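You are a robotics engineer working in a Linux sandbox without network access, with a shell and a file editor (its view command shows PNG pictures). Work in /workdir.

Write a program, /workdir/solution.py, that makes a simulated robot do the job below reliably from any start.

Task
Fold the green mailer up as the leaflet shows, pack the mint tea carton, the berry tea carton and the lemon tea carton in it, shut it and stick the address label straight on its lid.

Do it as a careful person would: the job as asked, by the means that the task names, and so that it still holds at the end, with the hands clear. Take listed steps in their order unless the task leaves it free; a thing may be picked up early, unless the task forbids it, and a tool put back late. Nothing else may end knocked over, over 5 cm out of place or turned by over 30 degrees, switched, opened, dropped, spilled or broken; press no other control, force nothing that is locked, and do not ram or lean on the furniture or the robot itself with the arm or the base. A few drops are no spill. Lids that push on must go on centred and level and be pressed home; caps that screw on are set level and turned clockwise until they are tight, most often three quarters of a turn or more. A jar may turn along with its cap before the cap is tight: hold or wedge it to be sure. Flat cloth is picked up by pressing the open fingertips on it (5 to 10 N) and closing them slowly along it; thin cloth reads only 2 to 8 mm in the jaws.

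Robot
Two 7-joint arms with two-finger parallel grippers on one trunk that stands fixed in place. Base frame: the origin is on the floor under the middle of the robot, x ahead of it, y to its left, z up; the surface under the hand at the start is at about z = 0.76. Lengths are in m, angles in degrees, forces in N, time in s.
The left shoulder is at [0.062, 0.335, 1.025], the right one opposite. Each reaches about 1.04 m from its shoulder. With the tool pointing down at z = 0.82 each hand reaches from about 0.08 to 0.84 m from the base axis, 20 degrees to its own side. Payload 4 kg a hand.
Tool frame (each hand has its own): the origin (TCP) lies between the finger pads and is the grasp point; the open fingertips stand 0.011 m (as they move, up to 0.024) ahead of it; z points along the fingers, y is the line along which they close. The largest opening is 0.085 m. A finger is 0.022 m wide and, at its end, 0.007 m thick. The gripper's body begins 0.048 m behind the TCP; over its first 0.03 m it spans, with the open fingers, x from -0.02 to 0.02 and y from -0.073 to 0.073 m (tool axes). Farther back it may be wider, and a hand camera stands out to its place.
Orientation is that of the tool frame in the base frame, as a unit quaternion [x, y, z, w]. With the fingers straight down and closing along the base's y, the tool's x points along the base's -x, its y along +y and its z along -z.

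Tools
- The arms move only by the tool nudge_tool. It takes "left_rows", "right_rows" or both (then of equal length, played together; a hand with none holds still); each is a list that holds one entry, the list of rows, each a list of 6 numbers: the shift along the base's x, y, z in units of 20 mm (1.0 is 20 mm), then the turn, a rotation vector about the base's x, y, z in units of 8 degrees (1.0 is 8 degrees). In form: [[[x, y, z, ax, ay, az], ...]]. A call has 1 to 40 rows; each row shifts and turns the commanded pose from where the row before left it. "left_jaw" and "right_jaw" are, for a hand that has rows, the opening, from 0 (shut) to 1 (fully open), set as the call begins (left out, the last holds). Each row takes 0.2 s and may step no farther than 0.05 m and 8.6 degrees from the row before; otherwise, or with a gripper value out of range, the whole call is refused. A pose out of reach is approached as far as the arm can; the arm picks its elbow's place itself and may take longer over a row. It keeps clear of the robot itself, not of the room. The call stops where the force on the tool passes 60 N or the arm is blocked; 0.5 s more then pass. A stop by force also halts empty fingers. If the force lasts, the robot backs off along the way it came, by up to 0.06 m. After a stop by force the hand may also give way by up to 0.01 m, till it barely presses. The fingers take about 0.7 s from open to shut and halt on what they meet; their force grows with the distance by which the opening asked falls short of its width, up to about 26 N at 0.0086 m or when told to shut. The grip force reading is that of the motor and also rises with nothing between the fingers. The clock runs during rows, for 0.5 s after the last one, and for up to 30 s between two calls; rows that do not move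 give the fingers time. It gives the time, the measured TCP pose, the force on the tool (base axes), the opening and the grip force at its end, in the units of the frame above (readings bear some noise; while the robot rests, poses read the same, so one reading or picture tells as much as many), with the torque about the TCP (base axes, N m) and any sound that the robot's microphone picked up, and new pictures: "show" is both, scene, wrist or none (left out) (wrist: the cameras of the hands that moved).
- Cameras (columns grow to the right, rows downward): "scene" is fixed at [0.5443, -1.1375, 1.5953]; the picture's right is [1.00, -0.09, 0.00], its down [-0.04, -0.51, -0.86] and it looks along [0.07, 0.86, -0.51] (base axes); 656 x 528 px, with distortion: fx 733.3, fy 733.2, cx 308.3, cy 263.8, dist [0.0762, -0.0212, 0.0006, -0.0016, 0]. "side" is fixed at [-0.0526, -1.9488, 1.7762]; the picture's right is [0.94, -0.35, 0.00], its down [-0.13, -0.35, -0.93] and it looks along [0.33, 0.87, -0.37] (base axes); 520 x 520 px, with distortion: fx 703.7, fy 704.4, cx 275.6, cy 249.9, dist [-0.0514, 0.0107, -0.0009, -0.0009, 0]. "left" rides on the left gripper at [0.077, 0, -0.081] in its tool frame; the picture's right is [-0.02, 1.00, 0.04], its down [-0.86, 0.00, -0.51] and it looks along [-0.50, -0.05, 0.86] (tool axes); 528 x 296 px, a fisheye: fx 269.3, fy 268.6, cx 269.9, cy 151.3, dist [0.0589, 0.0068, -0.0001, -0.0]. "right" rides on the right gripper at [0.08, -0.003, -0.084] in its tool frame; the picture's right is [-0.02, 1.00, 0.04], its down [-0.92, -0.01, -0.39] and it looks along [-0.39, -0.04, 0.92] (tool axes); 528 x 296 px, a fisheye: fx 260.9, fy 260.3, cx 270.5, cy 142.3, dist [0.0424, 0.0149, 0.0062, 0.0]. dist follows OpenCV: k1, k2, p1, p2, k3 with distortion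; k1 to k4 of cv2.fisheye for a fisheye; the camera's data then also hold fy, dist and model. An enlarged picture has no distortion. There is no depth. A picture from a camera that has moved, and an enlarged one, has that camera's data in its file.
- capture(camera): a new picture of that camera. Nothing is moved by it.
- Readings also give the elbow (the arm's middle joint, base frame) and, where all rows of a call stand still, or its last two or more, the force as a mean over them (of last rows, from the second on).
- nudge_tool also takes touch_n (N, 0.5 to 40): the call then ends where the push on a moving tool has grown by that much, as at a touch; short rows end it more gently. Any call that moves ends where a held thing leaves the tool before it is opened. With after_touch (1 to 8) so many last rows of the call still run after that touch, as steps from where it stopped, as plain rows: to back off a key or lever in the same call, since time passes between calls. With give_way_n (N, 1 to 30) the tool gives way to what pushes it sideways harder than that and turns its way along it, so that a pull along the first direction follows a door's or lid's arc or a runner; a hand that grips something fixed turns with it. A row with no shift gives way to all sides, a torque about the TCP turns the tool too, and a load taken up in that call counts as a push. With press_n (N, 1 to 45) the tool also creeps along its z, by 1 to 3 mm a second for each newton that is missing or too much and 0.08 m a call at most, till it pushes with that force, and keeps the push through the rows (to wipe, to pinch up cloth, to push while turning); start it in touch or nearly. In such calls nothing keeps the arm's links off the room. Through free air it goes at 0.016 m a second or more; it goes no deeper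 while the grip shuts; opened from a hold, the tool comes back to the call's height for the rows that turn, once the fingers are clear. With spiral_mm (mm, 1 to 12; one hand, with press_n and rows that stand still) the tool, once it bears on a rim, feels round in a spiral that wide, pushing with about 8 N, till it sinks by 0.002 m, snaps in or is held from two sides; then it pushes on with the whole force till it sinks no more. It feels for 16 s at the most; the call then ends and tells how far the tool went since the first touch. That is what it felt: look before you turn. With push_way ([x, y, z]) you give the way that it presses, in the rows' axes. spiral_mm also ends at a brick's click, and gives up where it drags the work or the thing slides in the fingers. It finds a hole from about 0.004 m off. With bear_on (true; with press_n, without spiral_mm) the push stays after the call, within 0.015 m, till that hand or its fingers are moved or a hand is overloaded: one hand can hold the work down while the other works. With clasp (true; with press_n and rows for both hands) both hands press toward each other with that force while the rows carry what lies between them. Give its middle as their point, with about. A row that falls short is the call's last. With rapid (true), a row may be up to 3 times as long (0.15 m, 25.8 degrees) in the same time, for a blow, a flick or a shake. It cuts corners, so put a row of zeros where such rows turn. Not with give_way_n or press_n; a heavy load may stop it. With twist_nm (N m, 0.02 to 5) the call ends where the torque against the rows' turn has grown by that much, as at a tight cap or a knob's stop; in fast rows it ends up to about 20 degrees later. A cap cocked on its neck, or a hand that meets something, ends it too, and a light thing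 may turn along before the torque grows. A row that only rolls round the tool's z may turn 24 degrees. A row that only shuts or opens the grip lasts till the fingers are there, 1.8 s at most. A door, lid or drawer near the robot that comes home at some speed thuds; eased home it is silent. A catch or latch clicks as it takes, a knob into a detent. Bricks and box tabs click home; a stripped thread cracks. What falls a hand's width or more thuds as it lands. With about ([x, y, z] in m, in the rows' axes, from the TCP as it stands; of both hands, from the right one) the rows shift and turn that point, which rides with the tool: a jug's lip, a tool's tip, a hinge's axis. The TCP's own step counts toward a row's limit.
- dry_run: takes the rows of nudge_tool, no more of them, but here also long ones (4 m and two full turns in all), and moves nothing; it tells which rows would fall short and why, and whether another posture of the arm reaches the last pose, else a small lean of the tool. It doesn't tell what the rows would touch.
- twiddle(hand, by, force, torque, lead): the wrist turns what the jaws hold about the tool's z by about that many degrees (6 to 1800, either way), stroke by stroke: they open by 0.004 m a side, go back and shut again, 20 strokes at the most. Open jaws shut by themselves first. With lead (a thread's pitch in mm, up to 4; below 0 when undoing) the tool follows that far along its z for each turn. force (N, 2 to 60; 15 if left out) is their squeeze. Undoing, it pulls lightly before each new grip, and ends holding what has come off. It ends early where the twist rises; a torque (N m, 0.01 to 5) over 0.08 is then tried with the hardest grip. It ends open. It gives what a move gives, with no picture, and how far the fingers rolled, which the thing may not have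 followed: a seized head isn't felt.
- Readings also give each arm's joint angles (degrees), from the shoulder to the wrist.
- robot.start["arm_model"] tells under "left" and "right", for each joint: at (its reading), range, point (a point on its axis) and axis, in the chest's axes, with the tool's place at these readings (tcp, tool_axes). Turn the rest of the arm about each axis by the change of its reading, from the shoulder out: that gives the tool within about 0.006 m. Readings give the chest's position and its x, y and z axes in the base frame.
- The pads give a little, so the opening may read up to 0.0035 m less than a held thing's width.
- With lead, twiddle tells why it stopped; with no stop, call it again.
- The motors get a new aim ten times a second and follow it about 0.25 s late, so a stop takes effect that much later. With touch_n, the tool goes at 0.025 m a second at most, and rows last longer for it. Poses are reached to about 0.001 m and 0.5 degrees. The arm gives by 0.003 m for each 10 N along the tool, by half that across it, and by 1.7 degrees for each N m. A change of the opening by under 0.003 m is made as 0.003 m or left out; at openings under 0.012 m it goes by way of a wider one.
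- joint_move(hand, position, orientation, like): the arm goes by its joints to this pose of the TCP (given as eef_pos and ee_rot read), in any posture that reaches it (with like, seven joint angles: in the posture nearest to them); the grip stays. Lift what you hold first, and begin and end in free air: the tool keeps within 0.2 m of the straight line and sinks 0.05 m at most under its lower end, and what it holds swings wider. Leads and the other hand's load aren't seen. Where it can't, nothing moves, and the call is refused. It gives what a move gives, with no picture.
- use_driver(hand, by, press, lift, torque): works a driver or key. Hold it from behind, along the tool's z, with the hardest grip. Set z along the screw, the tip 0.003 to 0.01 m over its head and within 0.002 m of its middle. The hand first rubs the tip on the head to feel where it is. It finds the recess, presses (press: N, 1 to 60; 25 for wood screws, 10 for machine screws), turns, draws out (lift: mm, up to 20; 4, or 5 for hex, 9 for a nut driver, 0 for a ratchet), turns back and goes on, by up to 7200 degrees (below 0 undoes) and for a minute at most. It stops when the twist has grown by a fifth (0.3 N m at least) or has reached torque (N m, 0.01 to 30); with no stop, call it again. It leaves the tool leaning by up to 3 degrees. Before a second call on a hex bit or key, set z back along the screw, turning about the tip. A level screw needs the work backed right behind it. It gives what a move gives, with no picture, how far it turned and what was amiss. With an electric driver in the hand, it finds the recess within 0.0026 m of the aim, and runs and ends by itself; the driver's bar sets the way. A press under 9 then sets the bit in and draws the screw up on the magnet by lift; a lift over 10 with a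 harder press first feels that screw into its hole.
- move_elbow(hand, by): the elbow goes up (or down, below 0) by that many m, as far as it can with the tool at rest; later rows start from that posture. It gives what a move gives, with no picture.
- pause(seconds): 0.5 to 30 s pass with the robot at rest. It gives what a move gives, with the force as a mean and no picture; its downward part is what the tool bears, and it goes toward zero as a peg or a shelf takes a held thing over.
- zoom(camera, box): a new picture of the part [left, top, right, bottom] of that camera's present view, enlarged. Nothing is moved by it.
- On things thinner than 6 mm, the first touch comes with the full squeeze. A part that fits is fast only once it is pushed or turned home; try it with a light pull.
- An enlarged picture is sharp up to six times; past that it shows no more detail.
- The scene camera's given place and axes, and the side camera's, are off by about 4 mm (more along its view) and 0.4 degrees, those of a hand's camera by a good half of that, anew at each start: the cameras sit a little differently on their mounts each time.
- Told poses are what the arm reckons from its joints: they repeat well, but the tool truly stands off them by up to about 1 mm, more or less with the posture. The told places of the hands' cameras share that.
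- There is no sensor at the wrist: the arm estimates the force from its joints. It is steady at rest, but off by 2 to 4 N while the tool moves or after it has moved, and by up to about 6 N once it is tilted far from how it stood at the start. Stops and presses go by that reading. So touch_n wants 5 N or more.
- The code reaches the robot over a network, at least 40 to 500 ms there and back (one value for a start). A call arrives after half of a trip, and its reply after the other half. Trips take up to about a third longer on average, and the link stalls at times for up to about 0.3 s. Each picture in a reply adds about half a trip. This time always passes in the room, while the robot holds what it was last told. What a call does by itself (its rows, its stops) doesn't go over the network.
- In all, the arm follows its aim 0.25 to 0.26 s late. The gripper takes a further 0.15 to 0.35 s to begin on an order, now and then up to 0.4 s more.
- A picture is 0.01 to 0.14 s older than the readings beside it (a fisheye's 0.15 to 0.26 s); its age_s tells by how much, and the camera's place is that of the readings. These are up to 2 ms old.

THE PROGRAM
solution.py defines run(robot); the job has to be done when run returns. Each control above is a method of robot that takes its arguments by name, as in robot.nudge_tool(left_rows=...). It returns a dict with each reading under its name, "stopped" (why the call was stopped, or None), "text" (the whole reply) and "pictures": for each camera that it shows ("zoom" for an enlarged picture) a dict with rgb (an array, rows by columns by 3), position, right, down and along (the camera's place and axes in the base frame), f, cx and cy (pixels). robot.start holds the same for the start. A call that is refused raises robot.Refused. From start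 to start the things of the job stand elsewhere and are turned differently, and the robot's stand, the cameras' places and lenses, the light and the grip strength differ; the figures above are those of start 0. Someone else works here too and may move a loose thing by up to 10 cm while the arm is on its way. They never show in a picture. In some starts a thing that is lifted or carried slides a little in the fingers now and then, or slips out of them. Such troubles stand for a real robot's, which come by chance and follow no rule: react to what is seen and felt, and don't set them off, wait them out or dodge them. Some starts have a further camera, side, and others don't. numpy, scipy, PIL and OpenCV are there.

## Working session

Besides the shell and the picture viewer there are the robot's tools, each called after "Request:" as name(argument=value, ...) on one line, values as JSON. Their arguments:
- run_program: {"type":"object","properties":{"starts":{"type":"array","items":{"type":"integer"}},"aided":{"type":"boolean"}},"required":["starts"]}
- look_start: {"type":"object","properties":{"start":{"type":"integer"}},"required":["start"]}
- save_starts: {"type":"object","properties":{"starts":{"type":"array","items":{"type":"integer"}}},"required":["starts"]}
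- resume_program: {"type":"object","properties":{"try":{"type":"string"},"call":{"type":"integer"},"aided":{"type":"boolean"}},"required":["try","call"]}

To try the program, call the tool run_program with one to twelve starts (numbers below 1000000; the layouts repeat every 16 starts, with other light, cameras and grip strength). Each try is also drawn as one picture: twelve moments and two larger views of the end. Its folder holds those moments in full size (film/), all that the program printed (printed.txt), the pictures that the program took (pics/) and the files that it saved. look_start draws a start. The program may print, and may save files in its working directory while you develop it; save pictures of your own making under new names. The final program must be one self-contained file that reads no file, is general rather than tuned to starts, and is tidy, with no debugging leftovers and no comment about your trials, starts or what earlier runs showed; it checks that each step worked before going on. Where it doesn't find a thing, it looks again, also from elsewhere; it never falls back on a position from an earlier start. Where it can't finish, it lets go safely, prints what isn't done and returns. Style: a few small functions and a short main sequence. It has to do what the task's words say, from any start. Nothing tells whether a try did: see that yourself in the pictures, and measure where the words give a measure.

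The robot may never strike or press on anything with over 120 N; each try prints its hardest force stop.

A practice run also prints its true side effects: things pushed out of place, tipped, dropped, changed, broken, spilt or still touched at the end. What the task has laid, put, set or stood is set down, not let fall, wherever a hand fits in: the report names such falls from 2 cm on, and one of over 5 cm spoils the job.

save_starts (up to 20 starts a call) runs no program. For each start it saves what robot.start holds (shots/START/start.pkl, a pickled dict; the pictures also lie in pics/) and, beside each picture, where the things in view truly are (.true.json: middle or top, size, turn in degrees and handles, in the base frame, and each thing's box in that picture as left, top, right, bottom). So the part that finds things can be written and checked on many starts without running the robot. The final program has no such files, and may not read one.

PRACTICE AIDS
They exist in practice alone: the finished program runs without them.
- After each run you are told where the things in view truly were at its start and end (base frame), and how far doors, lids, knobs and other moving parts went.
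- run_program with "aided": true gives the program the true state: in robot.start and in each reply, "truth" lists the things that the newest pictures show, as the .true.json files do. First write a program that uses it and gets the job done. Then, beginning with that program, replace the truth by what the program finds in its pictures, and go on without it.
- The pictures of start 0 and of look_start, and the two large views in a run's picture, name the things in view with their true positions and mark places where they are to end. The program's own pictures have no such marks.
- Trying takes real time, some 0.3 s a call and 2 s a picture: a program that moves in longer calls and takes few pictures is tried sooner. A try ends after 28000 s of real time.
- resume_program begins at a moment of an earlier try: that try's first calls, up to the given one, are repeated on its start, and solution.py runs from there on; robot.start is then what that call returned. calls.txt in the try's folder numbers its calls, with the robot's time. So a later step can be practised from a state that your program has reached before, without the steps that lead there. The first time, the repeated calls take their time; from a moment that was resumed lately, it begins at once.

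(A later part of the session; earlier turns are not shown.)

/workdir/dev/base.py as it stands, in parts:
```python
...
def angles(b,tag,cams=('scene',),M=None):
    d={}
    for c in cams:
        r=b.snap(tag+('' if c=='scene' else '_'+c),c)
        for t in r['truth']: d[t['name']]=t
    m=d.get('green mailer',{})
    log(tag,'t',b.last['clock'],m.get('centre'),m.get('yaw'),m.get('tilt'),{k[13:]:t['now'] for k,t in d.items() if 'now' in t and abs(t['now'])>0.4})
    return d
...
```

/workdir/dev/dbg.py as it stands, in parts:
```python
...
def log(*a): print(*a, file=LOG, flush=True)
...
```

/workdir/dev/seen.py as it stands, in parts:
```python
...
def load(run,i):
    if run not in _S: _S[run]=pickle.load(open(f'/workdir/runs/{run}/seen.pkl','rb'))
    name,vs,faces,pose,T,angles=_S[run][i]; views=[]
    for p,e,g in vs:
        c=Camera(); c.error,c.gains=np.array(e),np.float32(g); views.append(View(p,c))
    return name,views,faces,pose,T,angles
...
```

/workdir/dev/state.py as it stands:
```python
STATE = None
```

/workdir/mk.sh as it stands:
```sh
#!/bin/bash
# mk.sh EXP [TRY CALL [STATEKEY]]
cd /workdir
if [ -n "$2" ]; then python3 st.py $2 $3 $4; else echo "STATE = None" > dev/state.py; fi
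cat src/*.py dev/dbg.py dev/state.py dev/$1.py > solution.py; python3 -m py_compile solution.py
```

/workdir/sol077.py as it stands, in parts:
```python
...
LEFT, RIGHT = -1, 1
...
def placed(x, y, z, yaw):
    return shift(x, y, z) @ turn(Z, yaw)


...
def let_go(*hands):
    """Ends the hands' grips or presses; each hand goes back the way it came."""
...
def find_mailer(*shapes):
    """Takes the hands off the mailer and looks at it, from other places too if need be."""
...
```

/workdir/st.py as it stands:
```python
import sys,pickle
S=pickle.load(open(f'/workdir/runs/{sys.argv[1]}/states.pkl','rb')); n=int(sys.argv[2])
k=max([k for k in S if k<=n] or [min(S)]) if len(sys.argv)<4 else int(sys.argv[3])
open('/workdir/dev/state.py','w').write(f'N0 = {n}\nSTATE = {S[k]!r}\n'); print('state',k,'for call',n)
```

Request:
run_program(starts=[30006,30022,30038,30054], aided=true)

```text
start 30006: the program ran to its end; ended at 219 s after 84 calls; force stops 0; side effects: none; picture: runs/078_start30006/film.png
truly, at the start (base frame, m): green mailer middle [0.579, -0.112, 0.765], turned -135.0 degrees; mint tea carton middle [0.566, 0.239, 0.779], turned 5.0 degrees; green mailer inside top [0.582, -0.115, 0.766], turned -135.0 degrees; berry tea carton middle [0.557, 0.324, 0.779], turned -170.0 degrees; lemon tea carton middle [0.589, 0.159, 0.779], turned -149.0 degrees; address label middle [0.543, -0.449, 0.838], turned -77.0 degrees; green mailer right wall top middle [0.467, -0.226, 0.765], turned to 0.0 degrees (shut 90.0, open 0.0); green mailer right front ear middle [0.441, -0.129, 0.765], turned to -0.0 degrees (shut 90.0, open 0.0); green mailer right inner wall middle [0.441, -0.252, 0.765], turned to 0.0 degrees (shut 90.0, open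 0.0); green mailer right outer wall middle [0.493, -0.199, 0.765], turned to -0.0 degrees (shut 90.0, open 0.0); tea carton board middle [0.578, 0.234, 0.767], turned 7.0 degrees; green mailer right back ear middle [0.565, -0.25, 0.765], turned to 0.0 degrees (shut 90.0, open 0.0); green mailer front wall middle [0.517, -0.05, 0.765], turned to 0.0 degrees (shut 90.0, open 0.0); green mailer left front ear middle [0.594, 0.027, 0.765], turned to -0.0 degrees (shut 90.0, open 0.0); green mailer back wall middle [0.642, -0.174, 0.765], turned to -0.0 degrees (shut 90.0, open 0.0); green mailer right lid wing middle [0.632, -0.307, 0.765], turned to 0.0 degrees (shut 90.0, open 0.0)
truly, at the end (base frame, m): green mailer middle [0.519, -0.111, 0.765], turned -90.0 degrees; mint tea carton middle [0.553, 0.253, 0.779], turned -3.0 degrees; green mailer inside top [0.523, -0.111, 0.766], turned -90.0 degrees; berry tea carton middle [0.555, 0.338, 0.779], turned -177.0 degrees; lemon tea carton middle [0.566, 0.171, 0.779], turned -157.0 degrees; address label middle [0.543, -0.449, 0.838], turned -77.0 degrees; green mailer left lid wing middle [0.629, -0.009, 0.867], turned to 1.3 degrees (shut 90.0, open 0.0); green mailer right lid wing middle [0.629, -0.214, 0.867], turned to -1.5 degrees (shut 90.0, open 0.0); green mailer left front ear middle [0.462, -0.002, 0.797], turned to -0.2 degrees (shut 90.0, open 0.0); green mailer right front ear middle [0.46, -0.219, 0.797], turned to -0.5 degrees (shut 90.0, open 0.0); green mailer right back ear middle [0.582, -0.22, 0.796], turned to -0.9 degrees (shut 90.0, open 0.0); green mailer left back ear middle [0.583, -0.002, 0.796], turned to -0.9 degrees (shut 90.0, open 0.0); green mailer left inner wall middle [0.52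, 0.086, 0.766], turned to 1.2 degrees (shut 90.0, open 0.0); green mailer left wall top middle [0.52, 0.049, 0.765], turned to 1.2 degrees (shut 90.0, open 0.0); green mailer right wall top middle [0.518, -0.271, 0.765], turned to 0.1 degrees (shut 90.0, open 0.0); green mailer right inner wall middle [0.517, -0.307, 0.765], turned to 0.0 degrees (shut 90.0, open 0.0)
truly, parts that move: green mailer right wall top turns from 90 (shut) to 0 (open) degrees: 0 at the start, 0 to 0.1 on the way, 0.1 at the end; green mailer right front ear turns from 90 (shut) to 0 (open) degrees: -0 at the start, -14.2 to 0.1 on the way, -0.5 at the end; green mailer right inner wall turns from 90 (shut) to 0 (open) degrees: 0 at the start, 0 to 0 on the way, 0 at the end; green mailer right outer wall turns from 90 (shut) to 0 (open) degrees: -0 at the start, -0 to 0.1 on the way, 0.1 at the end; green mailer right back ear turns from 90 (shut) to 0 (open) degrees: 0 at the start, -5.9 to 0.1 on the way, -0.9 at the end; green mailer front wall turns from 90 (shut) to 0 (open) degrees: 0 at the start, 0 to 141.9 on the way, 84 at the end; green mailer left front ear turns from 90 (shut) to 0 (open) degrees: -0 at the start, -14.2 to 0.1 on the way, -0.2 at the end; green mailer back wall turns from 90 (shut) to 0 (open) degrees: -0 at the start, -0.5 to 137.9 on the way, 72.9 at the end

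start 30022: the program ran to its end; ended at 236 s after 92 calls; force stops 0; side effects: none; picture: runs/078_start30022/film.png
truly, at the start (base frame, m): green mailer middle [0.579, -0.112, 0.765], turned -135.0 degrees; mint tea carton middle [0.566, 0.239, 0.779], turned 5.0 degrees; green mailer inside top [0.582, -0.115, 0.766], turned -135.0 degrees; berry tea carton middle [0.557, 0.324, 0.779], turned -170.0 degrees; lemon tea carton middle [0.589, 0.159, 0.779], turned -149.0 degrees; address label middle [0.543, -0.449, 0.838], turned -77.0 degrees; green mailer right outer wall middle [0.493, -0.199, 0.765], turned to -0.0 degrees (shut 90.0, open 0.0); green mailer right wall top middle [0.467, -0.226, 0.765], turned to 0.0 degrees (shut 90.0, open 0.0); green mailer right inner wall middle [0.441, -0.252, 0.765], turned to 0.0 degrees (shut 90.0, open 0.0); green mailer right back ear middle [0.565, -0.25, 0.765], turned to 0.0 degrees (shut 90.0, open 0.0); green mailer right front ear middle [0.441, -0.129, 0.765], turned to -0.0 degrees (shut 90.0, open 0.0); tea carton board middle [0.578, 0.234, 0.767], turned 7.0 degrees; green mailer back wall middle [0.642, -0.174, 0.765], turned to -0.0 degrees (shut 90.0, open 0.0); green mailer right lid wing middle [0.632, -0.307, 0.765], turned to 0.0 degrees (shut 90.0, open 0.0); green mailer front wall middle [0.517, -0.05, 0.765], turned to 0.0 degrees (shut 90.0, open 0.0); label feeder middle [0.59, -0.438, 0.801], turned -77.0 degrees
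truly, at the end (base frame, m): green mailer middle [0.521, -0.107, 0.765], turned -90.0 degrees; mint tea carton middle [0.552, 0.256, 0.779], turned -3.0 degrees; green mailer inside top [0.525, -0.107, 0.766], turned -90.0 degrees; berry tea carton middle [0.555, 0.341, 0.779], turned -178.0 degrees; lemon tea carton middle [0.564, 0.173, 0.779], turned -157.0 degrees; address label middle [0.543, -0.449, 0.838], turned -77.0 degrees; green mailer left lid wing middle [0.63, -0.005, 0.868], turned to 1.3 degrees (shut 90.0, open 0.0); green mailer right lid wing middle [0.631, -0.209, 0.867], turned to -1.5 degrees (shut 90.0, open 0.0); green mailer left front ear middle [0.461, 0.001, 0.797], turned to -5.7 degrees (shut 90.0, open 0.0); green mailer right front ear middle [0.462, -0.216, 0.797], turned to -5.7 degrees (shut 90.0, open 0.0); green mailer left back ear middle [0.584, 0.002, 0.796], turned to -0.9 degrees (shut 90.0, open 0.0); green mailer right back ear middle [0.585, -0.216, 0.796], turned to -0.9 degrees (shut 90.0, open 0.0); green mailer left inner wall middle [0.52, 0.089, 0.766], turned to 0.8 degrees (shut 90.0, open 0.0); green mailer left wall top middle [0.52, 0.052, 0.765], turned to 0.7 degrees (shut 90.0, open 0.0); green mailer right wall top middle [0.521, -0.267, 0.765], turned to 0.1 degrees (shut 90.0, open 0.0); green mailer right inner wall middle [0.521, -0.304, 0.765], turned to 0.0 degrees (shut 90.0, open 0.0)
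truly, parts that move: green mailer right outer wall turns from 90 (shut) to 0 (open) degrees: -0 at the start, -0 to -0 on the way, -0 at the end; green mailer right wall top turns from 90 (shut) to 0 (open) degrees: 0 at the start, 0 to 0.1 on the way, 0.1 at the end; green mailer right inner wall turns from 90 (shut) to 0 (open) degrees: 0 at the start, 0 to 0 on the way, 0 at the end; green mailer right back ear turns from 90 (shut) to 0 (open) degrees: 0 at the start, -7 to 0 on the way, -0.9 at the end; green mailer right front ear turns from 90 (shut) to 0 (open) degrees: -0 at the start, -18 to 0.1 on the way, -5.7 at the end; green mailer back wall turns from 90 (shut) to 0 (open) degrees: -0 at the start, -0 to 138.5 on the way, 73.3 at the end; green mailer right lid wing turns from 90 (shut) to 0 (open) degrees: 0 at the start, -2 to 0.1 on the way, -1.5 at the end; green mailer front wall turns from 90 (shut) to 0 (open) degrees: 0 at the start, 0 to 143 on the way, 84.6 at the end

start 30038: the program ran to its end; ended at 236 s after 86 calls; force stops 0; side effects: none; picture: runs/078_start30038/film.png
truly, at the start (base frame, m): green mailer middle [0.579, -0.112, 0.765], turned -135.0 degrees; mint tea carton middle [0.566, 0.239, 0.779], turned 5.0 degrees; green mailer inside top [0.582, -0.115, 0.766], turned -135.0 degrees; berry tea carton middle [0.557, 0.324, 0.779], turned -170.0 degrees; lemon tea carton middle [0.589, 0.159, 0.779], turned -149.0 degrees; address label middle [0.543, -0.449, 0.838], turned -77.0 degrees; tea carton board middle [0.578, 0.234, 0.767], turned 7.0 degrees; green mailer right inner wall middle [0.441, -0.252, 0.765], turned to 0.0 degrees (shut 90.0, open 0.0); green mailer right wall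 top middle [0.467, -0.226, 0.765], turned to 0.0 degrees (shut 90.0, open 0.0); green mailer right outer wall middle [0.493, -0.199, 0.765], turned to -0.0 degrees (shut 90.0, open 0.0); green mailer right back ear middle [0.565, -0.25, 0.765], turned to 0.0 degrees (shut 90.0, open 0.0); green mailer left front ear middle [0.594, 0.027, 0.765], turned to -0.0 degrees (shut 90.0, open 0.0); green mailer right front ear middle [0.441, -0.129, 0.765], turned to -0.0 degrees (shut 90.0, open 0.0); label feeder middle [0.59, -0.438, 0.801], turned -77.0 degrees; green mailer right lid wing middle [0.632, -0.307, 0.765], turned to 0.0 degrees (shut 90.0, open 0.0); green mailer back wall middle [0.642, -0.174, 0.765], turned to -0.0 degrees (shut 90.0, open 0.0)
truly, at the end (base frame, m): green mailer middle [0.521, -0.121, 0.765], turned -90.0 degrees; mint tea carton middle [0.559, 0.247, 0.779], turned 1.0 degrees; green mailer inside top [0.525, -0.121, 0.766], turned -90.0 degrees; berry tea carton middle [0.556, 0.331, 0.779], turned -174.0 degrees; lemon tea carton middle [0.577, 0.165, 0.779], turned -153.0 degrees; address label middle [0.543, -0.449, 0.838], turned -77.0 degrees; green mailer right lid wing middle [0.632, -0.223, 0.868], turned to -0.1 degrees (shut 90.0, open 0.0); green mailer left lid wing middle [0.631, -0.019, 0.868], turned to 1.3 degrees (shut 90.0, open 0.0); green mailer right front ear middle [0.462, -0.23, 0.797], turned to -4.5 degrees (shut 90.0, open 0.0); green mailer left front ear middle [0.462, -0.013, 0.797], turned to -4.8 degrees (shut 90.0, open 0.0); green mailer right back ear middle [0.586, -0.23, 0.796], turned to -1.0 degrees (shut 90.0, open 0.0); green mailer left back ear middle [0.585, -0.012, 0.796], turned to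 -1.0 degrees (shut 90.0, open 0.0); green mailer right wall top middle [0.522, -0.281, 0.765], turned to 0.1 degrees (shut 90.0, open 0.0); green mailer right inner wall middle [0.522, -0.318, 0.765], turned to 0.0 degrees (shut 90.0, open 0.0); green mailer left inner wall middle [0.521, 0.075, 0.766], turned to 1.1 degrees (shut 90.0, open 0.0); green mailer left wall top middle [0.521, 0.039, 0.765], turned to 1.1 degrees (shut 90.0, open 0.0)
truly, parts that move: green mailer right inner wall turns from 90 (shut) to 0 (open) degrees: 0 at the start, 0 to 0 on the way, 0 at the end; green mailer right wall top turns from 90 (shut) to 0 (open) degrees: 0 at the start, 0 to 0.1 on the way, 0.1 at the end; green mailer right outer wall turns from 90 (shut) to 0 (open) degrees: -0 at the start, -0 to 0.2 on the way, 0.2 at the end; green mailer right back ear turns from 90 (shut) to 0 (open) degrees: 0 at the start, -5.8 to 0.2 on the way, -1 at the end; green mailer left front ear turns from 90 (shut) to 0 (open) degrees: -0 at the start, -16.5 to 0.1 on the way, -4.8 at the end; green mailer right front ear turns from 90 (shut) to 0 (open) degrees: -0 at the start, -16.5 to -0 on the way, -4.5 at the end; green mailer right lid wing turns from 90 (shut) to 0 (open) degrees: 0 at the start, -0.7 to 0.2 on the way, -0.1 at the end; green mailer back wall turns from 90 (shut) to 0 (open) degrees: -0 at the start, -0 to 137.8 on the way, 72.7 at the end

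start 30054: the program ran to its end; ended at 225 s after 84 calls; force stops 0; side effects: none; picture: runs/078_start30054/film.png
truly, at the start (base frame, m): green mailer middle [0.579, -0.112, 0.765], turned -135.0 degrees; mint tea carton middle [0.566, 0.239, 0.779], turned 5.0 degrees; green mailer inside top [0.582, -0.115, 0.766], turned -135.0 degrees; berry tea carton middle [0.557, 0.324, 0.779], turned -170.0 degrees; lemon tea carton middle [0.589, 0.159, 0.779], turned -149.0 degrees; address label middle [0.543, -0.449, 0.838], turned -77.0 degrees; green mailer right outer wall middle [0.493, -0.199, 0.765], turned to -0.0 degrees (shut 90.0, open 0.0); green mailer right wall top middle [0.467, -0.226, 0.765], turned to 0.0 degrees (shut 90.0, open 0.0); green mailer right back ear middle [0.565, -0.25, 0.765], turned to 0.0 degrees (shut 90.0, open 0.0); green mailer right inner wall middle [0.441, -0.252, 0.765], turned to 0.0 degrees (shut 90.0, open 0.0); green mailer right front ear middle [0.441, -0.129, 0.765], turned to -0.0 degrees (shut 90.0, open 0.0); green mailer back wall middle [0.642, -0.174, 0.765], turned to -0.0 degrees (shut 90.0, open 0.0); green mailer front wall middle [0.517, -0.05, 0.765], turned to 0.0 degrees (shut 90.0, open 0.0); green mailer right lid wing middle [0.632, -0.307, 0.765], turned to 0.0 degrees (shut 90.0, open 0.0); green mailer lid middle [0.704, -0.234, 0.765], turned to -0.0 degrees (shut 90.0, open 0.0); label feeder middle [0.59, -0.438, 0.801], turned -77.0 degrees
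truly, at the end (base frame, m): green mailer middle [0.521, -0.126, 0.765], turned -90.0 degrees; mint tea carton middle [0.56, 0.245, 0.779], turned 1.0 degrees; green mailer inside top [0.525, -0.126, 0.766], turned -90.0 degrees; berry tea carton middle [0.556, 0.33, 0.779], turned -173.0 degrees; lemon tea carton middle [0.579, 0.163, 0.779], turned -153.0 degrees; address label middle [0.543, -0.449, 0.838], turned -77.0 degrees; green mailer right lid wing middle [0.629, -0.228, 0.868], turned to 0.6 degrees (shut 90.0, open 0.0); green mailer left lid wing middle [0.629, -0.024, 0.868], turned to 1.3 degrees (shut 90.0, open 0.0); green mailer right front ear middle [0.463, -0.235, 0.797], turned to -0.4 degrees (shut 90.0, open 0.0); green mailer left front ear middle [0.463, -0.017, 0.797], turned to -0.2 degrees (shut 90.0, open 0.0); green mailer right back ear middle [0.584, -0.235, 0.796], turned to -0.9 degrees (shut 90.0, open 0.0); green mailer left back ear middle [0.584, -0.017, 0.796], turned to -0.9 degrees (shut 90.0, open 0.0); green mailer left inner wall middle [0.521, 0.07, 0.766], turned to 1.2 degrees (shut 90.0, open 0.0); green mailer right wall top middle [0.52, -0.286, 0.765], turned to 0.1 degrees (shut 90.0, open 0.0); green mailer left wall top middle [0.521, 0.034, 0.765], turned to 1.2 degrees (shut 90.0, open 0.0); green mailer right inner wall middle [0.52, -0.323, 0.765], turned to -0.0 degrees (shut 90.0, open 0.0)
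truly, parts that move: green mailer right outer wall turns from 90 (shut) to 0 (open) degrees: -0 at the start, -0 to -0 on the way, 0 at the end; green mailer right wall top turns from 90 (shut) to 0 (open) degrees: 0 at the start, 0 to 0.1 on the way, 0.1 at the end; green mailer right back ear turns from 90 (shut) to 0 (open) degrees: 0 at the start, -7.4 to 0 on the way, -0.9 at the end; green mailer right inner wall turns from 90 (shut) to 0 (open) degrees: 0 at the start, 0 to 0 on the way, -0 at the end; green mailer right front ear turns from 90 (shut) to 0 (open) degrees: -0 at the start, -14 to -0 on the way, -0.4 at the end; green mailer back wall turns from 90 (shut) to 0 (open) degrees: -0 at the start, -0.3 to 138.8 on the way, 73.4 at the end; green mailer front wall turns from 90 (shut) to 0 (open) degrees: 0 at the start, 0 to 141.8 on the way, 83.9 at the end; green mailer right lid wing turns from 90 (shut) to 0 (open) degrees: 0 at the start, -0.3 to 0.6 on the way, 0.6 at the end
```

```bash
cd /workdir && for s in 30006 30022 30038 30054; do echo == $s; grep -n '!' runs/078_start$s/log.txt | cut -c1-260; done; echo; sed -n 38,62p runs/078_start30006/joints.txt | cut -c1-170; python3 - <<'E'
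import json
for f in ('051_left','051_right','080_left','081_right'):
    d=json.load(open(f'/workdir/runs/077_start30006/pics/{f}.json')) if __import__('os').path.exists(f'/workdir/runs/077_start30006/pics/{f}.json') else None
    if d: print(f,{k:d[k] for k in d if k in('position','along')})
E
```

```text
== 30006
== 30022
== 30038
== 30054

50 nudge_tool 119 [27, 50, -44, 85, 40, 60, 11, 409, -79, 843, -1, 2, 0] [-20, 56, -45, 102, 16, 27, -23, 528, -117, 787, -1, -3, 48]
51 nudge_tool 122 [72, 48, -16, 114, 84, 56, -65, 323, -80, 800, -2, 2, 2] [-20, 56, -45, 102, 16, 27, -23, 528, -117, 787, -1, -3, 47]
52 nudge_tool 127 [33, 47, -33, 89, 49, 51, 3, 452, -82, 832, -5, 1, 2] [-20, 56, -45, 102, 16, 27, -23, 528, -117, 787, -1, -4, 48]
53 nudge_tool 130 [32, 49, -33, 86, 49, 51, 6, 471, -83, 819, -9, 3, 7] [-20, 56, -45, 102, 16, 27, -23, 528, -117, 787, -1, -3, 47]
54 pause 138 [32, 50, -33, 86, 49, 51, 6, 472, -83, 818, -9, 3, 7] [-20, 56, -45, 102, 16, 27, -23, 528, -117, 787, -1, -3, 47]
55 nudge_tool 141 [62, 39, -18, 110, 74, 50, -43, 367, -81, 854, -2, 0, -1] [-20, 56, -45, 102, 16, 27, -23, 528, -117, 787, -1, -3, 47]
56 nudge_tool 142 [62, 39, -18, 110, 74, 50, -43, 368, -81, 853, -2, 2, 0] [-19, 53, -46, 99, 14, 32, -24, 534, -113, 808, 1, -2, -1]
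57 nudge_tool 143 [62, 39, -18, 110, 74, 50, -43, 368, -81, 853, -3, 2, 0] [-20, 52, -48, 98, 13, 34, -23, 544, -110, 834, -1, -2, -3]
58 nudge_tool 152 [18, 22, -4, 92, -19, 60, -103, 473, 64, 1001, 0, 0, 2] [-31, 22, -31, 96, -10, 66, -84, 473, -283, 999, 1, -1, -1]
59 joint_move 153 [8, 23, -19, 91, -12, 59, -109, 475, 64, 1001, -2, 2, 0] [-31, 22, -31, 96, -10, 66, -84, 473, -283, 999, 1, -1, -1]
60 pause 154 [8, 23, -18, 91, -13, 59, -109, 475, 65, 1001, -2, 2, 0] [-31, 22, -31, 96, -10, 66, -84, 473, -283, 999, 1, -1, -1]
63 nudge_tool 162 [-14, 52, -59, 112, 27, 16, 43, 438, -28, 864, -2, 2, 3] [-31, 22, -31, 96, -10, 66, -84, 473, -283, 1000, 2, 0, -2]
64 nudge_tool 165 [-5, 56, -51, 110, 29, 9, 42, 441, -65, 820, 0, 2, 3] [-31, 22, -31, 96, -10, 66, -84, 473, -283, 999, 2, 0, -2]
65 nudge_tool 166 [-5, 56, -51, 110, 29, 9, 42, 441, -65, 820, 0, 2, 2] [-31, 22, -31, 96, -10, 66, -84, 473, -283, 999, 1, 0, -2]
66 nudge_tool 168 [-3, 54, -49, 112, 28, 6, 39, 430, -68, 820, 0, 2, 1] [-31, 22, -31, 96, -10, 66, -84, 473, -283, 999, 2, 0, -2]
67 nudge_tool 170 [-30, 74, -71, 120, 36, 3, 51, 428, -29, 892, -1, 2, 0] [-31, 22, -31, 96, -10, 66, -84, 473, -283, 999, 1, 0, -1]
68 nudge_tool 175 [-30, 74, -71, 120, 36, 3, 51, 428, -29, 891, 0, 2, 1] [-24, 88, -55, 22, -9, 103, 1, 687, -251, 879, -2, -2, -1]
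69 nudge_tool 178 [-30, 74, -71, 120, 36, 3, 51, 428, -28, 892, -1, 0, 2] [-25, 86, -56, 39, -8, 88, 2, 673, -189, 854, 0, -2, -1]
70 nudge_tool 180 [-30, 74, -71, 120, 36, 3, 51, 428, -29, 892, -1, 0, 2] [-25, 86, -56, 38, -8, 88, 2, 674, -189, 854, -1, -2, 0]
71 nudge_tool 188 [4, 48, -39, 119, 33, -8, 34, 417, -67, 820, -6, 7, 4] [-57, 92, -80, 93, 10, 54, 85, 524, -200, 902, 2, -5, 11]
72 nudge_tool 192 [15, 44, -26, 124, 27, -20, 38, 420, -68, 818, -2, 2, 3] [-60, 95, -79, 99, 14, 50, 90, 496, -199, 883, 2, -3, 3]
73 pause 200 [16, 44, -26, 124, 27, -21, 38, 420, -68, 818, -2, 3, 5] [-60, 95, -79, 99, 14, 50, 90, 496, -199, 883, 2, -2, 3]
74 nudge_tool 203 [-3, 54, -50, 112, 39, 5, 29, 430, -68, 820, -1, 2, 5] [-44, 91, -72, 69, -1, 72, 64, 590, -198, 888, 0, -3, 7]
75 nudge_tool 205 [-7, 59, -55, 106, 39, 14, 32, 458, -68, 820, -10, 4, 8] [-39, 92, -72, 59, -2, 76, 64, 625, -200, 887, 1, -4, 6]
76 nudge_tool 207 [-7, 59, -55, 106, 39, 14, 32, 462, -68, 821, -6, 3, 8] [-39, 92, -72, 59, -1, 76, 64, 625, -199, 882, 0, -4, 0]
051_left {'position': [0.458, 0.1687, 1.0507], 'along': [0.0668, -0.6725, -0.7371]}
080_left {'position': [0.4714, 0.1695, 1.0501], 'along': [0.0658, -0.6752, -0.7348]}
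081_right {'position': [0.4809, -0.3907, 1.0524], 'along': [-0.0149, 0.7132, -0.7008]}
```

```bash
cd /workdir && cat > solution.py <<'E'
def run(robot):
    open('text.txt','w').write(robot.start['text'])
E
cat solution.py
```

```text
def run(robot):
    open('text.txt','w').write(robot.start['text'])
```

Request:
resume_program(try="077_start30006", call=63, aided=true)

```text
start 30006: the program ran to its end; ended at 163 s after 0 calls; force stops 0; side effects: none; picture: runs/079_start30006/film.png
truly, at the start (base frame, m): green mailer middle [0.579, -0.112, 0.765], turned -135.0 degrees; mint tea carton middle [0.566, 0.239, 0.779], turned 5.0 degrees; green mailer inside top [0.582, -0.115, 0.766], turned -135.0 degrees; berry tea carton middle [0.557, 0.324, 0.779], turned -170.0 degrees; lemon tea carton middle [0.589, 0.159, 0.779], turned -149.0 degrees; address label middle [0.543, -0.449, 0.838], turned -77.0 degrees; green mailer right wall top middle [0.467, -0.226, 0.765], turned to 0.0 degrees (shut 90.0, open 0.0); green mailer right front ear middle [0.441, -0.129, 0.765], turned to -0.0 degrees (shut 90.0, open 0.0); green mailer right inner wall middle [0.441, -0.252, 0.765], turned to 0.0 degrees (shut 90.0, open 0.0); green mailer right outer wall middle [0.493, -0.199, 0.765], turned to -0.0 degrees (shut 90.0, open 0.0); tea carton board middle [0.578, 0.234, 0.767], turned 7.0 degrees; green mailer right back ear middle [0.565, -0.25, 0.765], turned to 0.0 degrees (shut 90.0, open 0.0); green mailer front wall middle [0.517, -0.05, 0.765], turned to 0.0 degrees (shut 90.0, open 0.0); green mailer left front ear middle [0.594, 0.027, 0.765], turned to -0.0 degrees (shut 90.0, open 0.0); green mailer back wall middle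 [0.642, -0.174, 0.765], turned to -0.0 degrees (shut 90.0, open 0.0); green mailer right lid wing middle [0.632, -0.307, 0.765], turned to 0.0 degrees (shut 90.0, open 0.0)
truly, at the end (base frame, m): green mailer middle [0.499, -0.109, 0.765], turned -93.0 degrees; mint tea carton middle [0.55, 0.253, 0.779], turned -4.0 degrees; green mailer inside top [0.503, -0.109, 0.766], turned -93.0 degrees; berry tea carton middle [0.554, 0.338, 0.779], turned -178.0 degrees; lemon tea carton middle [0.562, 0.171, 0.779], turned -158.0 degrees; address label middle [0.543, -0.449, 0.838], turned -77.0 degrees; green mailer left front ear middle [0.445, 0.003, 0.797], turned to -5.6 degrees (shut 90.0, open 0.0); green mailer front wall middle [0.441, -0.106, 0.798], turned to 84.5 degrees (shut 90.0, open 0.0); green mailer left outer wall middle [0.506, 0.013, 0.765], turned to 0.0 degrees (shut 90.0, open 0.0); green mailer left wall top middle [0.508, 0.05, 0.765], turned to 0.3 degrees (shut 90.0, open 0.0); green mailer left inner wall middle [0.51, 0.087, 0.765], turned to 0.3 degrees (shut 90.0, open 0.0); green mailer left back ear middle [0.591, -0.005, 0.765], turned to 0.0 degrees (shut 90.0, open 0.0); green mailer back wall middle [0.587, -0.114, 0.765], turned to 0.0 degrees (shut 90.0, open 0.0); green mailer right front ear middle [0.433, -0.214, 0.797], turned to -5.6 degrees (shut 90.0, open 0.0); green mailer right outer wall middle [0.492, -0.231, 0.765], turned to 0.0 degrees (shut 90.0, open 0.0); green mailer right wall top middle [0.49, -0.269, 0.765], turned to 0.1 degrees (shut 90.0, open 0.0)
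truly, parts that move: green mailer right wall top turns from 90 (shut) to 0 (open) degrees: 0 at the start, 0 to 0.1 on the way, 0.1 at the end; green mailer right front ear turns from 90 (shut) to 0 (open) degrees: -0 at the start, -17.8 to 0.1 on the way, -5.6 at the end; green mailer right inner wall turns from 90 (shut) to 0 (open) degrees: 0 at the start, 0 to 0 on the way, 0 at the end; green mailer right outer wall turns from 90 (shut) to 0 (open) degrees: -0 at the start, -0 to -0 on the way, 0 at the end; green mailer right back ear turns from 90 (shut) to 0 (open) degrees: 0 at the start, 0 to 0.1 on the way, 0.1 at the end; green mailer front wall turns from 90 (shut) to 0 (open) degrees: 0 at the start, 0 to 143 on the way, 84.5 at the end; green mailer left front ear turns from 90 (shut) to 0 (open) degrees: -0 at the start, -17.8 to 0.1 on the way, -5.6 at the end; green mailer back wall turns from 90 (shut) to 0 (open) degrees: -0 at the start, -0 to -0 on the way, 0 at the end
```

Request:
resume_program(try="077_start30006", call=67, aided=true)

```text
start 30006: the program ran to its end; ended at 171 s after 0 calls; force stops 0; side effects: parcel front is still touched; picture: runs/080_start30006/film.png
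truly, at the start (base frame, m): green mailer middle [0.579, -0.112, 0.765], turned -135.0 degrees; mint tea carton middle [0.566, 0.239, 0.779], turned 5.0 degrees; green mailer inside top [0.582, -0.115, 0.766], turned -135.0 degrees; berry tea carton middle [0.557, 0.324, 0.779], turned -170.0 degrees; lemon tea carton middle [0.589, 0.159, 0.779], turned -149.0 degrees; address label middle [0.543, -0.449, 0.838], turned -77.0 degrees; green mailer right wall top middle [0.467, -0.226, 0.765], turned to 0.0 degrees (shut 90.0, open 0.0); green mailer right front ear middle [0.441, -0.129, 0.765], turned to -0.0 degrees (shut 90.0, open 0.0); green mailer right inner wall middle [0.441, -0.252, 0.765], turned to 0.0 degrees (shut 90.0, open 0.0); green mailer right outer wall middle [0.493, -0.199, 0.765], turned to -0.0 degrees (shut 90.0, open 0.0); tea carton board middle [0.578, 0.234, 0.767], turned 7.0 degrees; green mailer right back ear middle [0.565, -0.25, 0.765], turned to 0.0 degrees (shut 90.0, open 0.0); green mailer front wall middle [0.517, -0.05, 0.765], turned to 0.0 degrees (shut 90.0, open 0.0); green mailer left front ear middle [0.594, 0.027, 0.765], turned to -0.0 degrees (shut 90.0, open 0.0); green mailer back wall middle [0.642, -0.174, 0.765], turned to -0.0 degrees (shut 90.0, open 0.0); green mailer right lid wing middle [0.632, -0.307, 0.765], turned to 0.0 degrees (shut 90.0, open 0.0)
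truly, at the end (base frame, m): green mailer middle [0.483, -0.094, 0.849], turned -90.0 degrees; mint tea carton middle [0.55, 0.253, 0.779], turned -4.0 degrees; green mailer inside top [0.487, -0.093, 0.85], turned -90.0 degrees; berry tea carton middle [0.554, 0.338, 0.779], turned -178.0 degrees; lemon tea carton middle [0.562, 0.171, 0.779], turned -158.0 degrees; address label middle [0.543, -0.449, 0.838], turned -77.0 degrees; green mailer front wall middle [0.429, -0.076, 0.888], turned to 78.9 degrees (shut 90.0, open 0.0); green mailer right inner wall middle [0.484, -0.273, 0.931], turned to 0.0 degrees (shut 90.0, open 0.0); green mailer left front ear middle [0.427, 0.022, 0.842], turned to -5.6 degrees (shut 90.0, open 0.0); green mailer right wall top middle [0.484, -0.239, 0.916], turned to 0.1 degrees (shut 90.0, open 0.0); green mailer left outer wall middle [0.484, 0.019, 0.802], turned to 5.2 degrees (shut 90.0, open 0.0); green mailer right outer wall middle [0.483, -0.205, 0.9], turned to 0.0 degrees (shut 90.0, open 0.0); green mailer right front ear middle [0.427, -0.176, 0.932], turned to -5.6 degrees (shut 90.0, open 0.0); green mailer left wall top middle [0.484, 0.054, 0.789], turned to 2.5 degrees (shut 90.0, open 0.0); green mailer back wall middle [0.57, -0.1, 0.836], turned to -0.0 degrees (shut 90.0, open 0.0); green mailer right back ear middle [0.569, -0.199, 0.882], turned to 0.1 degrees (shut 90.0, open 0.0)
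truly, parts that move: green mailer right wall top turns from 90 (shut) to 0 (open) degrees: 0 at the start, 0 to 0.1 on the way, 0.1 at the end; green mailer right front ear turns from 90 (shut) to 0 (open) degrees: -0 at the start, -5.6 to -0 on the way, -5.6 at the end; green mailer right inner wall turns from 90 (shut) to 0 (open) degrees: 0 at the start, 0 to 0 on the way, 0 at the end; green mailer right outer wall turns from 90 (shut) to 0 (open) degrees: -0 at the start, -0 to -0 on the way, 0 at the end; green mailer right back ear turns from 90 (shut) to 0 (open) degrees: 0 at the start, 0 to 0.1 on the way, 0.1 at the end; green mailer front wall turns from 90 (shut) to 0 (open) degrees: 0 at the start, 0 to 87.9 on the way, 78.9 at the end; green mailer left front ear turns from 90 (shut) to 0 (open) degrees: -0 at the start, -5.6 to -0 on the way, -5.6 at the end; green mailer back wall turns from 90 (shut) to 0 (open) degrees: -0 at the start, -0 to -0 on the way, -0 at the end
```

```bash
cd /workdir && for r in 079 080; do echo == $r; grep -v -e chest -e torque runs/${r}_start30006/text.txt | cut -c1-250; done; grep -n "def fold_back_wall" -A28 src/50_fold.py; grep -n "^def fold(" -A16 src/45_common.py;  grep -n "^def look_from" -A12 src/45_common.py
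```

```text
== 079
clock: 163.1
left_eef_pos: [0.444, -0.0243, 0.8666]
left_ee_rot: [-0.637, 0.689, -0.249, -0.239]
left_contact_force: [-1.6, 1.5, 3.2]
left_gripper_width: 0.0453
left_grasp_force: 0.0
left_joint angles: [-16.0, 54.4, -61.6, 109.9, 27.6, 19.4, 46.5]
left_elbow: [0.3839, 0.432, 1.274]
right_eef_pos: [0.4794, -0.2834, 1.0001]
right_ee_rot: [-0.696, 0.698, 0.12, 0.124]
right_contact_force: [0.5, -0.3, -1.1]
right_gripper_width: 0.0849
right_grasp_force: 0.2
right_joint angles: [-30.9, 22.1, -31.7, 95.0, -9.2, 66.2, -85.3]
right_elbow: [0.19, -0.415, 1.4161]
left joints allow a turn about the tool's z of: [170.0, -310.0]
== 080
clock: 171.4
left_eef_pos: [0.4284, -0.029, 0.8913]
left_ee_rot: [-0.599, 0.6, -0.386, -0.365]
left_contact_force: [1.4, 0.6, -0.3]
left_gripper_width: 0.0027
left_grasp_force: 30.7
left_joint angles: [-29.8, 73.6, -71.1, 120.2, 36.4, 2.4, 50.6]
left_elbow: [0.4039, 0.538, 1.149]
right_eef_pos: [0.4793, -0.2834, 1.0]
right_ee_rot: [-0.695, 0.697, 0.12, 0.124]
right_contact_force: [0.1, -0.6, -0.9]
right_gripper_width: 0.0849
right_grasp_force: 0.2
right_joint angles: [-30.9, 22.2, -31.7, 95.1, -9.2, 66.2, -85.3]
right_elbow: [0.19, -0.415, 1.4161]
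left joints allow a turn about the tool's z of: [170.0, -340.0]
91:def fold_back_wall(hand):
92-    """Tips the blank so that `hand` can take the lid, and bends the back wall well past upright."""
93-    take_front(-hand, box.place(min(box.home[0], WORK_X - 10)))
94-    states = [(0, 0, box.angles["back"], box.angles["lid"], 88)]
95-    if both_grips(hand, *states[0])[hand][2, 3] < 80:
96-        states = [(24, 10.5, *states[0][2:]), (17, 4, 35, -20, 100)]
97-    tipping = [rolled(hand, angle) @ front_grip(-hand) for angle in steps(0, states[0][0], 3)]
98-    go(-hand, tipping); note('rolled')
99-    try:
100-        take(hand, both_grips(hand, *states[0])[hand], 70, [(0, 0, -70)])
101-    except Unfinished:
102-        let_go(hand)
103-        go(-hand, tipping[::-1], touch_n=10)
104-        raise
105-    upright, rest = (0, 0, 115, -35, 80), (0, 0, 85, -35, 88)
106-    bend_back(hand, *states, (0, 0, 62, -20, 92), upright)
107-    arms.exits[hand] = 70, PAST_WING
108-    bend_back(hand, upright, (0, 0, 150, -62, 72), touch_n=15)
109-    arms.wait(8)
110-    bend_back(hand, upright, rest)
111-    box.pose = box.place()
112-    both({side: [pose] for side, pose in both_grips(hand, *rest).items()}, stride=8)
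113-
114-
115-def ear_grip(hand, wall, angle):
116-    way, lean, rise = (-1, -15, 88) if wall == "front" else (1, 29, 72)
117-    flat = tool((hand * (125.5 - way * 1.5), way * 96, 1.5), (-hand * sin(lean), -way * cos(lean), 0), -way * hand * X)
118-    return panel_poses({wall: rise, (wall + " ear", hand): angle})[wall + " ear", hand] @ flat
119-
137:def fold(step, hand, shape, tries=4):
138-    """Repeats a folding step until it goes through and the creases are seen to stay near their angles in `shape`."""
139-    for _ in range(tries):
140-        trouble = None
141-        try:
142-            step(hand)
143-        except Unfinished as error:
144-            trouble = error; log('   TROUBLE', step.__name__, trouble)
145-        stages = np.linspace(list(shape.values()), [box.angles[name] for name in shape], 3 if shape else 1)
146-        find_mailer(*(dict(zip(shape, stage)) for stage in stages))
147-        if not trouble and all(box.angles[name] > angle - 15 for name, angle in shape.items() if angle > 0):
148-            return
149-    raise trouble or Unfinished("a crease sprang back")
150-
151-
152-# Laying the flat mailer square
153-
102:def look_from(poses):
103-    try:
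104-        arms.travel(poses, box.table + 215, jaw=85)
105-    except Unfinished:
106-        if any(local(hand)[2, 3] < 180 for hand in poses):
107-            raise
108-    for hand, pose in poses.items():
109-        arms.settle(hand, pose)
110-    return arms.look(*poses)
111-
112-
113-def lookout(hand, ahead=-20):
114-    return tool(box.pose[:3, 3] + (ahead, -hand * 165, 215), leaning(-hand * Y, 20), -hand * Y)
```

```bash
cd /workdir && cat > dev/x26.py <<'E'
def main():
    box.pose = placed(485, -110, 763.5, -90); box.home = (485, -110); box.clearance = lambda p: 50
    box.angles['front'] = 84
    arms.exits[LEFT] = 45, ((0, 0, -60),)
    try:
        let_go(LEFT)
    except Unfinished as e:
        log('raised', e)
    log(spy.last['text'])
    find_mailer()
    log(spy.last['text'])
E
./mk.sh x26 && tail -3 solution.py
```

```text
    log(spy.last['text'])
    find_mailer()
    log(spy.last['text'])
```

Request:
resume_program(try="077_start30006", call=67, aided=true)

```text
start 30006: the program ran to its end; ended at 196 s after 23 calls; force stops 0; side effects: none; picture: runs/081_start30006/film.png
truly, at the start (base frame, m): green mailer middle [0.579, -0.112, 0.765], turned -135.0 degrees; mint tea carton middle [0.566, 0.239, 0.779], turned 5.0 degrees; green mailer inside top [0.582, -0.115, 0.766], turned -135.0 degrees; berry tea carton middle [0.557, 0.324, 0.779], turned -170.0 degrees; lemon tea carton middle [0.589, 0.159, 0.779], turned -149.0 degrees; address label middle [0.543, -0.449, 0.838], turned -77.0 degrees; green mailer right wall top middle [0.467, -0.226, 0.765], turned to 0.0 degrees (shut 90.0, open 0.0); green mailer right front ear middle [0.441, -0.129, 0.765], turned to -0.0 degrees (shut 90.0,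 open 0.0); green mailer right inner wall middle [0.441, -0.252, 0.765], turned to 0.0 degrees (shut 90.0, open 0.0); green mailer right outer wall middle [0.493, -0.199, 0.765], turned to -0.0 degrees (shut 90.0, open 0.0); tea carton board middle [0.578, 0.234, 0.767], turned 7.0 degrees; green mailer right back ear middle [0.565, -0.25, 0.765], turned to 0.0 degrees (shut 90.0, open 0.0); green mailer front wall middle [0.517, -0.05, 0.765], turned to 0.0 degrees (shut 90.0, open 0.0); green mailer left front ear middle [0.594, 0.027, 0.765], turned to -0.0 degrees (shut 90.0, open 0.0); green mailer back wall middle [0.642, -0.174, 0.765], turned to -0.0 degrees (shut 90.0, open 0.0); green mailer right lid wing middle [0.632, -0.307, 0.765], turned to 0.0 degrees (shut 90.0, open 0.0)
truly, at the end (base frame, m): green mailer middle [0.48, -0.109, 0.765], turned -92.0 degrees; mint tea carton middle [0.55, 0.253, 0.779], turned -4.0 degrees; green mailer inside top [0.484, -0.109, 0.766], turned -92.0 degrees; berry tea carton middle [0.554, 0.338, 0.779], turned -178.0 degrees; lemon tea carton middle [0.562, 0.171, 0.779], turned -158.0 degrees; address label middle [0.543, -0.449, 0.838], turned -77.0 degrees; green mailer left inner wall middle [0.486, 0.088, 0.766], turned to 0.7 degrees (shut 90.0, open 0.0); green mailer left wall top middle [0.485, 0.051, 0.765], turned to 0.6 degrees (shut 90.0, open 0.0); green mailer left front ear middle [0.421, 0.002, 0.796], turned to -5.6 degrees (shut 90.0, open 0.0); green mailer right wall top middle [0.476, -0.268, 0.765], turned to -0.6 degrees (shut 90.0, open 0.0); green mailer right inner wall middle [0.474, -0.305, 0.765], turned to -0.6 degrees (shut 90.0, open 0.0); green mailer left outer wall middle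 [0.484, 0.014, 0.765], turned to 0.1 degrees (shut 90.0, open 0.0); green mailer right back ear middle [0.564, -0.22, 0.765], turned to 0.1 degrees (shut 90.0, open 0.0); green mailer left back ear middle [0.57, -0.002, 0.765], turned to 0.7 degrees (shut 90.0, open 0.0); green mailer right front ear middle [0.414, -0.215, 0.796], turned to -5.6 degrees (shut 90.0, open 0.0); green mailer right outer wall middle [0.477, -0.231, 0.765], turned to 0.6 degrees (shut 90.0, open 0.0)
truly, parts that move: green mailer right wall top turns from 90 (shut) to 0 (open) degrees: 0 at the start, -0.6 to 0.1 on the way, -0.6 at the end; green mailer right front ear turns from 90 (shut) to 0 (open) degrees: -0 at the start, -5.6 to -0 on the way, -5.6 at the end; green mailer right inner wall turns from 90 (shut) to 0 (open) degrees: 0 at the start, -0.6 to 0 on the way, -0.6 at the end; green mailer right outer wall turns from 90 (shut) to 0 (open) degrees: -0 at the start, -0 to 0.6 on the way, 0.6 at the end; green mailer right back ear turns from 90 (shut) to 0 (open) degrees: 0 at the start, 0 to 0.1 on the way, 0.1 at the end; green mailer front wall turns from 90 (shut) to 0 (open) degrees: 0 at the start, 0 to 87.9 on the way, 78.6 at the end; green mailer left front ear turns from 90 (shut) to 0 (open) degrees: -0 at the start, -5.6 to -0 on the way, -5.6 at the end; green mailer back wall turns from 90 (shut) to 0 (open) degrees: -0 at the start, -0 to -0 on the way, 0 at the end
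```

```bash
cd /workdir && grep -e '!' -e raised -e 'see ' -e Unfin runs/081_start30006/log.txt | cut -c1-420; head -8 runs/081_start30006/joints.txt | cut -c1-90; tail -n +66 runs/081_start30006/calls.txt | head -8
```

```text
   ! 1 nudge_tool ['heard: thud']
   ! 2 nudge_tool ['the left upper arm leant on something, up to 23 N', 'stopped in row 2 (left hand): the arm was blocked (upper arm on something outside); the commanded pose is now the measured one']
raised a hand could not get where it had to
   ! 3 nudge_tool ['the left upper arm leant on something, up to 36 N', 'stopped in row 4 (left hand): the arm was blocked; the commanded pose is now the measured one']
#7 [0] see mailer q=0.56 [ 481.7 -113.2  763.5  -91.1] err [4.2 1.9 0.5 0.9] tilt 0 F=76 | 
#7 [1] see mailer q=0.56 [ 481.7 -113.3  763.5  -91.1] err [4.3 1.9 0.5 0.9] tilt 0 F=76 | 
#12 [2] see mailer q=0.56 [ 480.3 -110.7  763.5  -91.8] err [1.7 0.3 0.5 0.2] tilt 0 F=84 | F=79
#12 [3] see mailer q=0.59 [ 482.  -112.9  763.5  -91.1] err [3.8 2.2 0.5 0.9] tilt 0 F=77 | F=79
#17 [4] see mailer q=0.51 [ 481.3 -112.5  763.5  -90.9] err [3.4 1.4 0.5 1.1] tilt 0 F=74 | 
#17 [5] see mailer q=0.51 [ 481.4 -113.3  763.5  -90.9] err [4.2 1.5 0.5 1.1] tilt 0 F=74 | 
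<run_path>.Unfinished: the mailer was not seen in the shape that it should have by now ['run1432', 'main1479', 'find_mailer669']
1 nudge_tool 173 [-30, 74, -71, 120, 36, 2, 51, 428, -29, 891, 2, 2, 0] [-31, 22, -32, 95,
2 nudge_tool 174 [-37, 74, -76, 122, 36, 9, 51, 425, 6, 909, -1, 3, 2] [-31, 22, -32, 95, 
3 nudge_tool 175 [-38, 70, -82, 120, 33, 13, 48, 425, 5, 958, 0, 1, 2] [-31, 22, -32, 95, 
4 joint_move 184 [10, 22, -16, 93, -14, 58, -108, 465, 63, 1001, -1, 0, 1] [-31, 22, -32, 
5 pause 185 [10, 22, -16, 93, -14, 58, -108, 465, 63, 1000, -1, 0, 1] [-31, 22, -32, 95, -
8 nudge_tool 188 [11, 15, -17, 102, -17, 55, -109, 405, 63, 1002, -1, -1, 1] [-37, 12, -32
9 joint_move 189 [11, 15, -17, 102, -17, 55, -109, 405, 63, 1001, -1, 0, 1] [-37, 12, -32,
10 pause 190 [11, 15, -17, 102, -17, 55, -109, 405, 63, 1001, -1, 0, 1] [-37, 12, -32, 107
66 169.0 s nudge_tool
67 171.4 s nudge_tool
68 172.6 s nudge_tool
69 173.7 s nudge_tool
70 175.0 s nudge_tool
71 183.6 s joint_move
72 184.6 s pause
73 184.7 s capture
```

```bash
cd /workdir && cat dev/kin.py | head -40; grep -l "leant" runs/06[2-9]*/log.txt runs/07*/log.txt | head; grep -h "leant" runs/06[2-9]*/log.txt runs/07*/log.txt | cut -c1-200 | head
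```

```text
exec(open('/workdir/dev/fake.py').read())
import pickle
AM=pickle.load(open('/workdir/shots/0/start.pkl','rb'))['arm_model']
JR=np.array(AM['left']['range'])
def rot(ax,d,p):
    K=np.array([[0,-ax[2],ax[1]],[ax[2],0,-ax[0]],[-ax[1],ax[0],0]]); R=np.eye(3)+sin(d)*K+(1-cos(d))*K@K
    T=np.eye(4); T[:3,:3]=R; T[:3,3]=p-R@p; return T
M={h:(np.array(AM[NAME[h]]['at']),np.array(AM[NAME[h]]['point'])*1000+(0,0,1024.7),np.array([unit(a) for a in AM[NAME[h]]['axis']])) for h in NAME}
def fk(h,q):
    at,P,A=M[h]; T=np.eye(4); ps=[]; ax=[]
    for i in range(7):
        ps.append(apply(T,P[i])); ax.append(T[:3,:3]@A[i]); T=T@rot(A[i],q[i]-at[i],P[i])
    E=np.eye(4); E[:3,:3]=np.array(AM[NAME[h]]['tool_axes']).T; E[:3,3]=np.array(AM[NAME[h]]['tcp'])*1000+(0,0,1024.7)
    return T@E,np.array(ps),np.array(ax)
def ik(h,q,G,n=4):
    for _ in range(n):
        T,ps,ax=fk(h,q); J=np.vstack([np.cross(ax,(T[:3,3]-ps)/1000).T,ax.T])
        e=np.r_[(G-T)[:3,3]/1000,Rotation.from_matrix(G[:3,:3]@T[:3,:3].T).as_rotvec()]
        if np.linalg.norm(e)<3e-4: break
        free=np.ones(7)
        for _ in range(3):
            d=np.degrees((J*free).T@np.linalg.solve((J*free)@J.T+1e-4*np.eye(6),e)); bad=(q+d<JR[:,0]-1e-6)|(q+d>JR[:,1]+1e-6)
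            if not (bad&(free>0)).any(): break
            free[bad]=0
        q=q+d
    return q
def canon(h,G,j3=0):
    az=bearing(apply(G,(0,0,-309))-shoulder(h)); like=np.array([h*az+0.55*j3,25,j3,80,0,75,h*wrap(bearing(G[:,0])-az)]); q=like
    for _ in range(20): q=ik(h,q+0.3*(like-q),G,8)
    return q
KREC=[]
class KinArms(FakeArms):
    def __init__(s):
        super().__init__(); s.q={}; s.aim={h:tool((500,-h*165,975),leaning(-h*Y,20),-h*Y) for h in NAME}
        for h in NAME: s.settle(h)
    def settle(s,h,swivel=None): s.setq(h,canon(h,s.aim[h],SWIVEL if swivel is None else swivel))
    def setq(s,h,q): s.q[h]=q; s.reading[NAME[h]+'_joint angles']=q
    route=Arms.route; travel=Arms.travel
    def move_both(s,paths,stride=30,**k):
        if k.get('jaw') is not None: JAW.update(dict.fromkeys(paths,k['jaw']))
```

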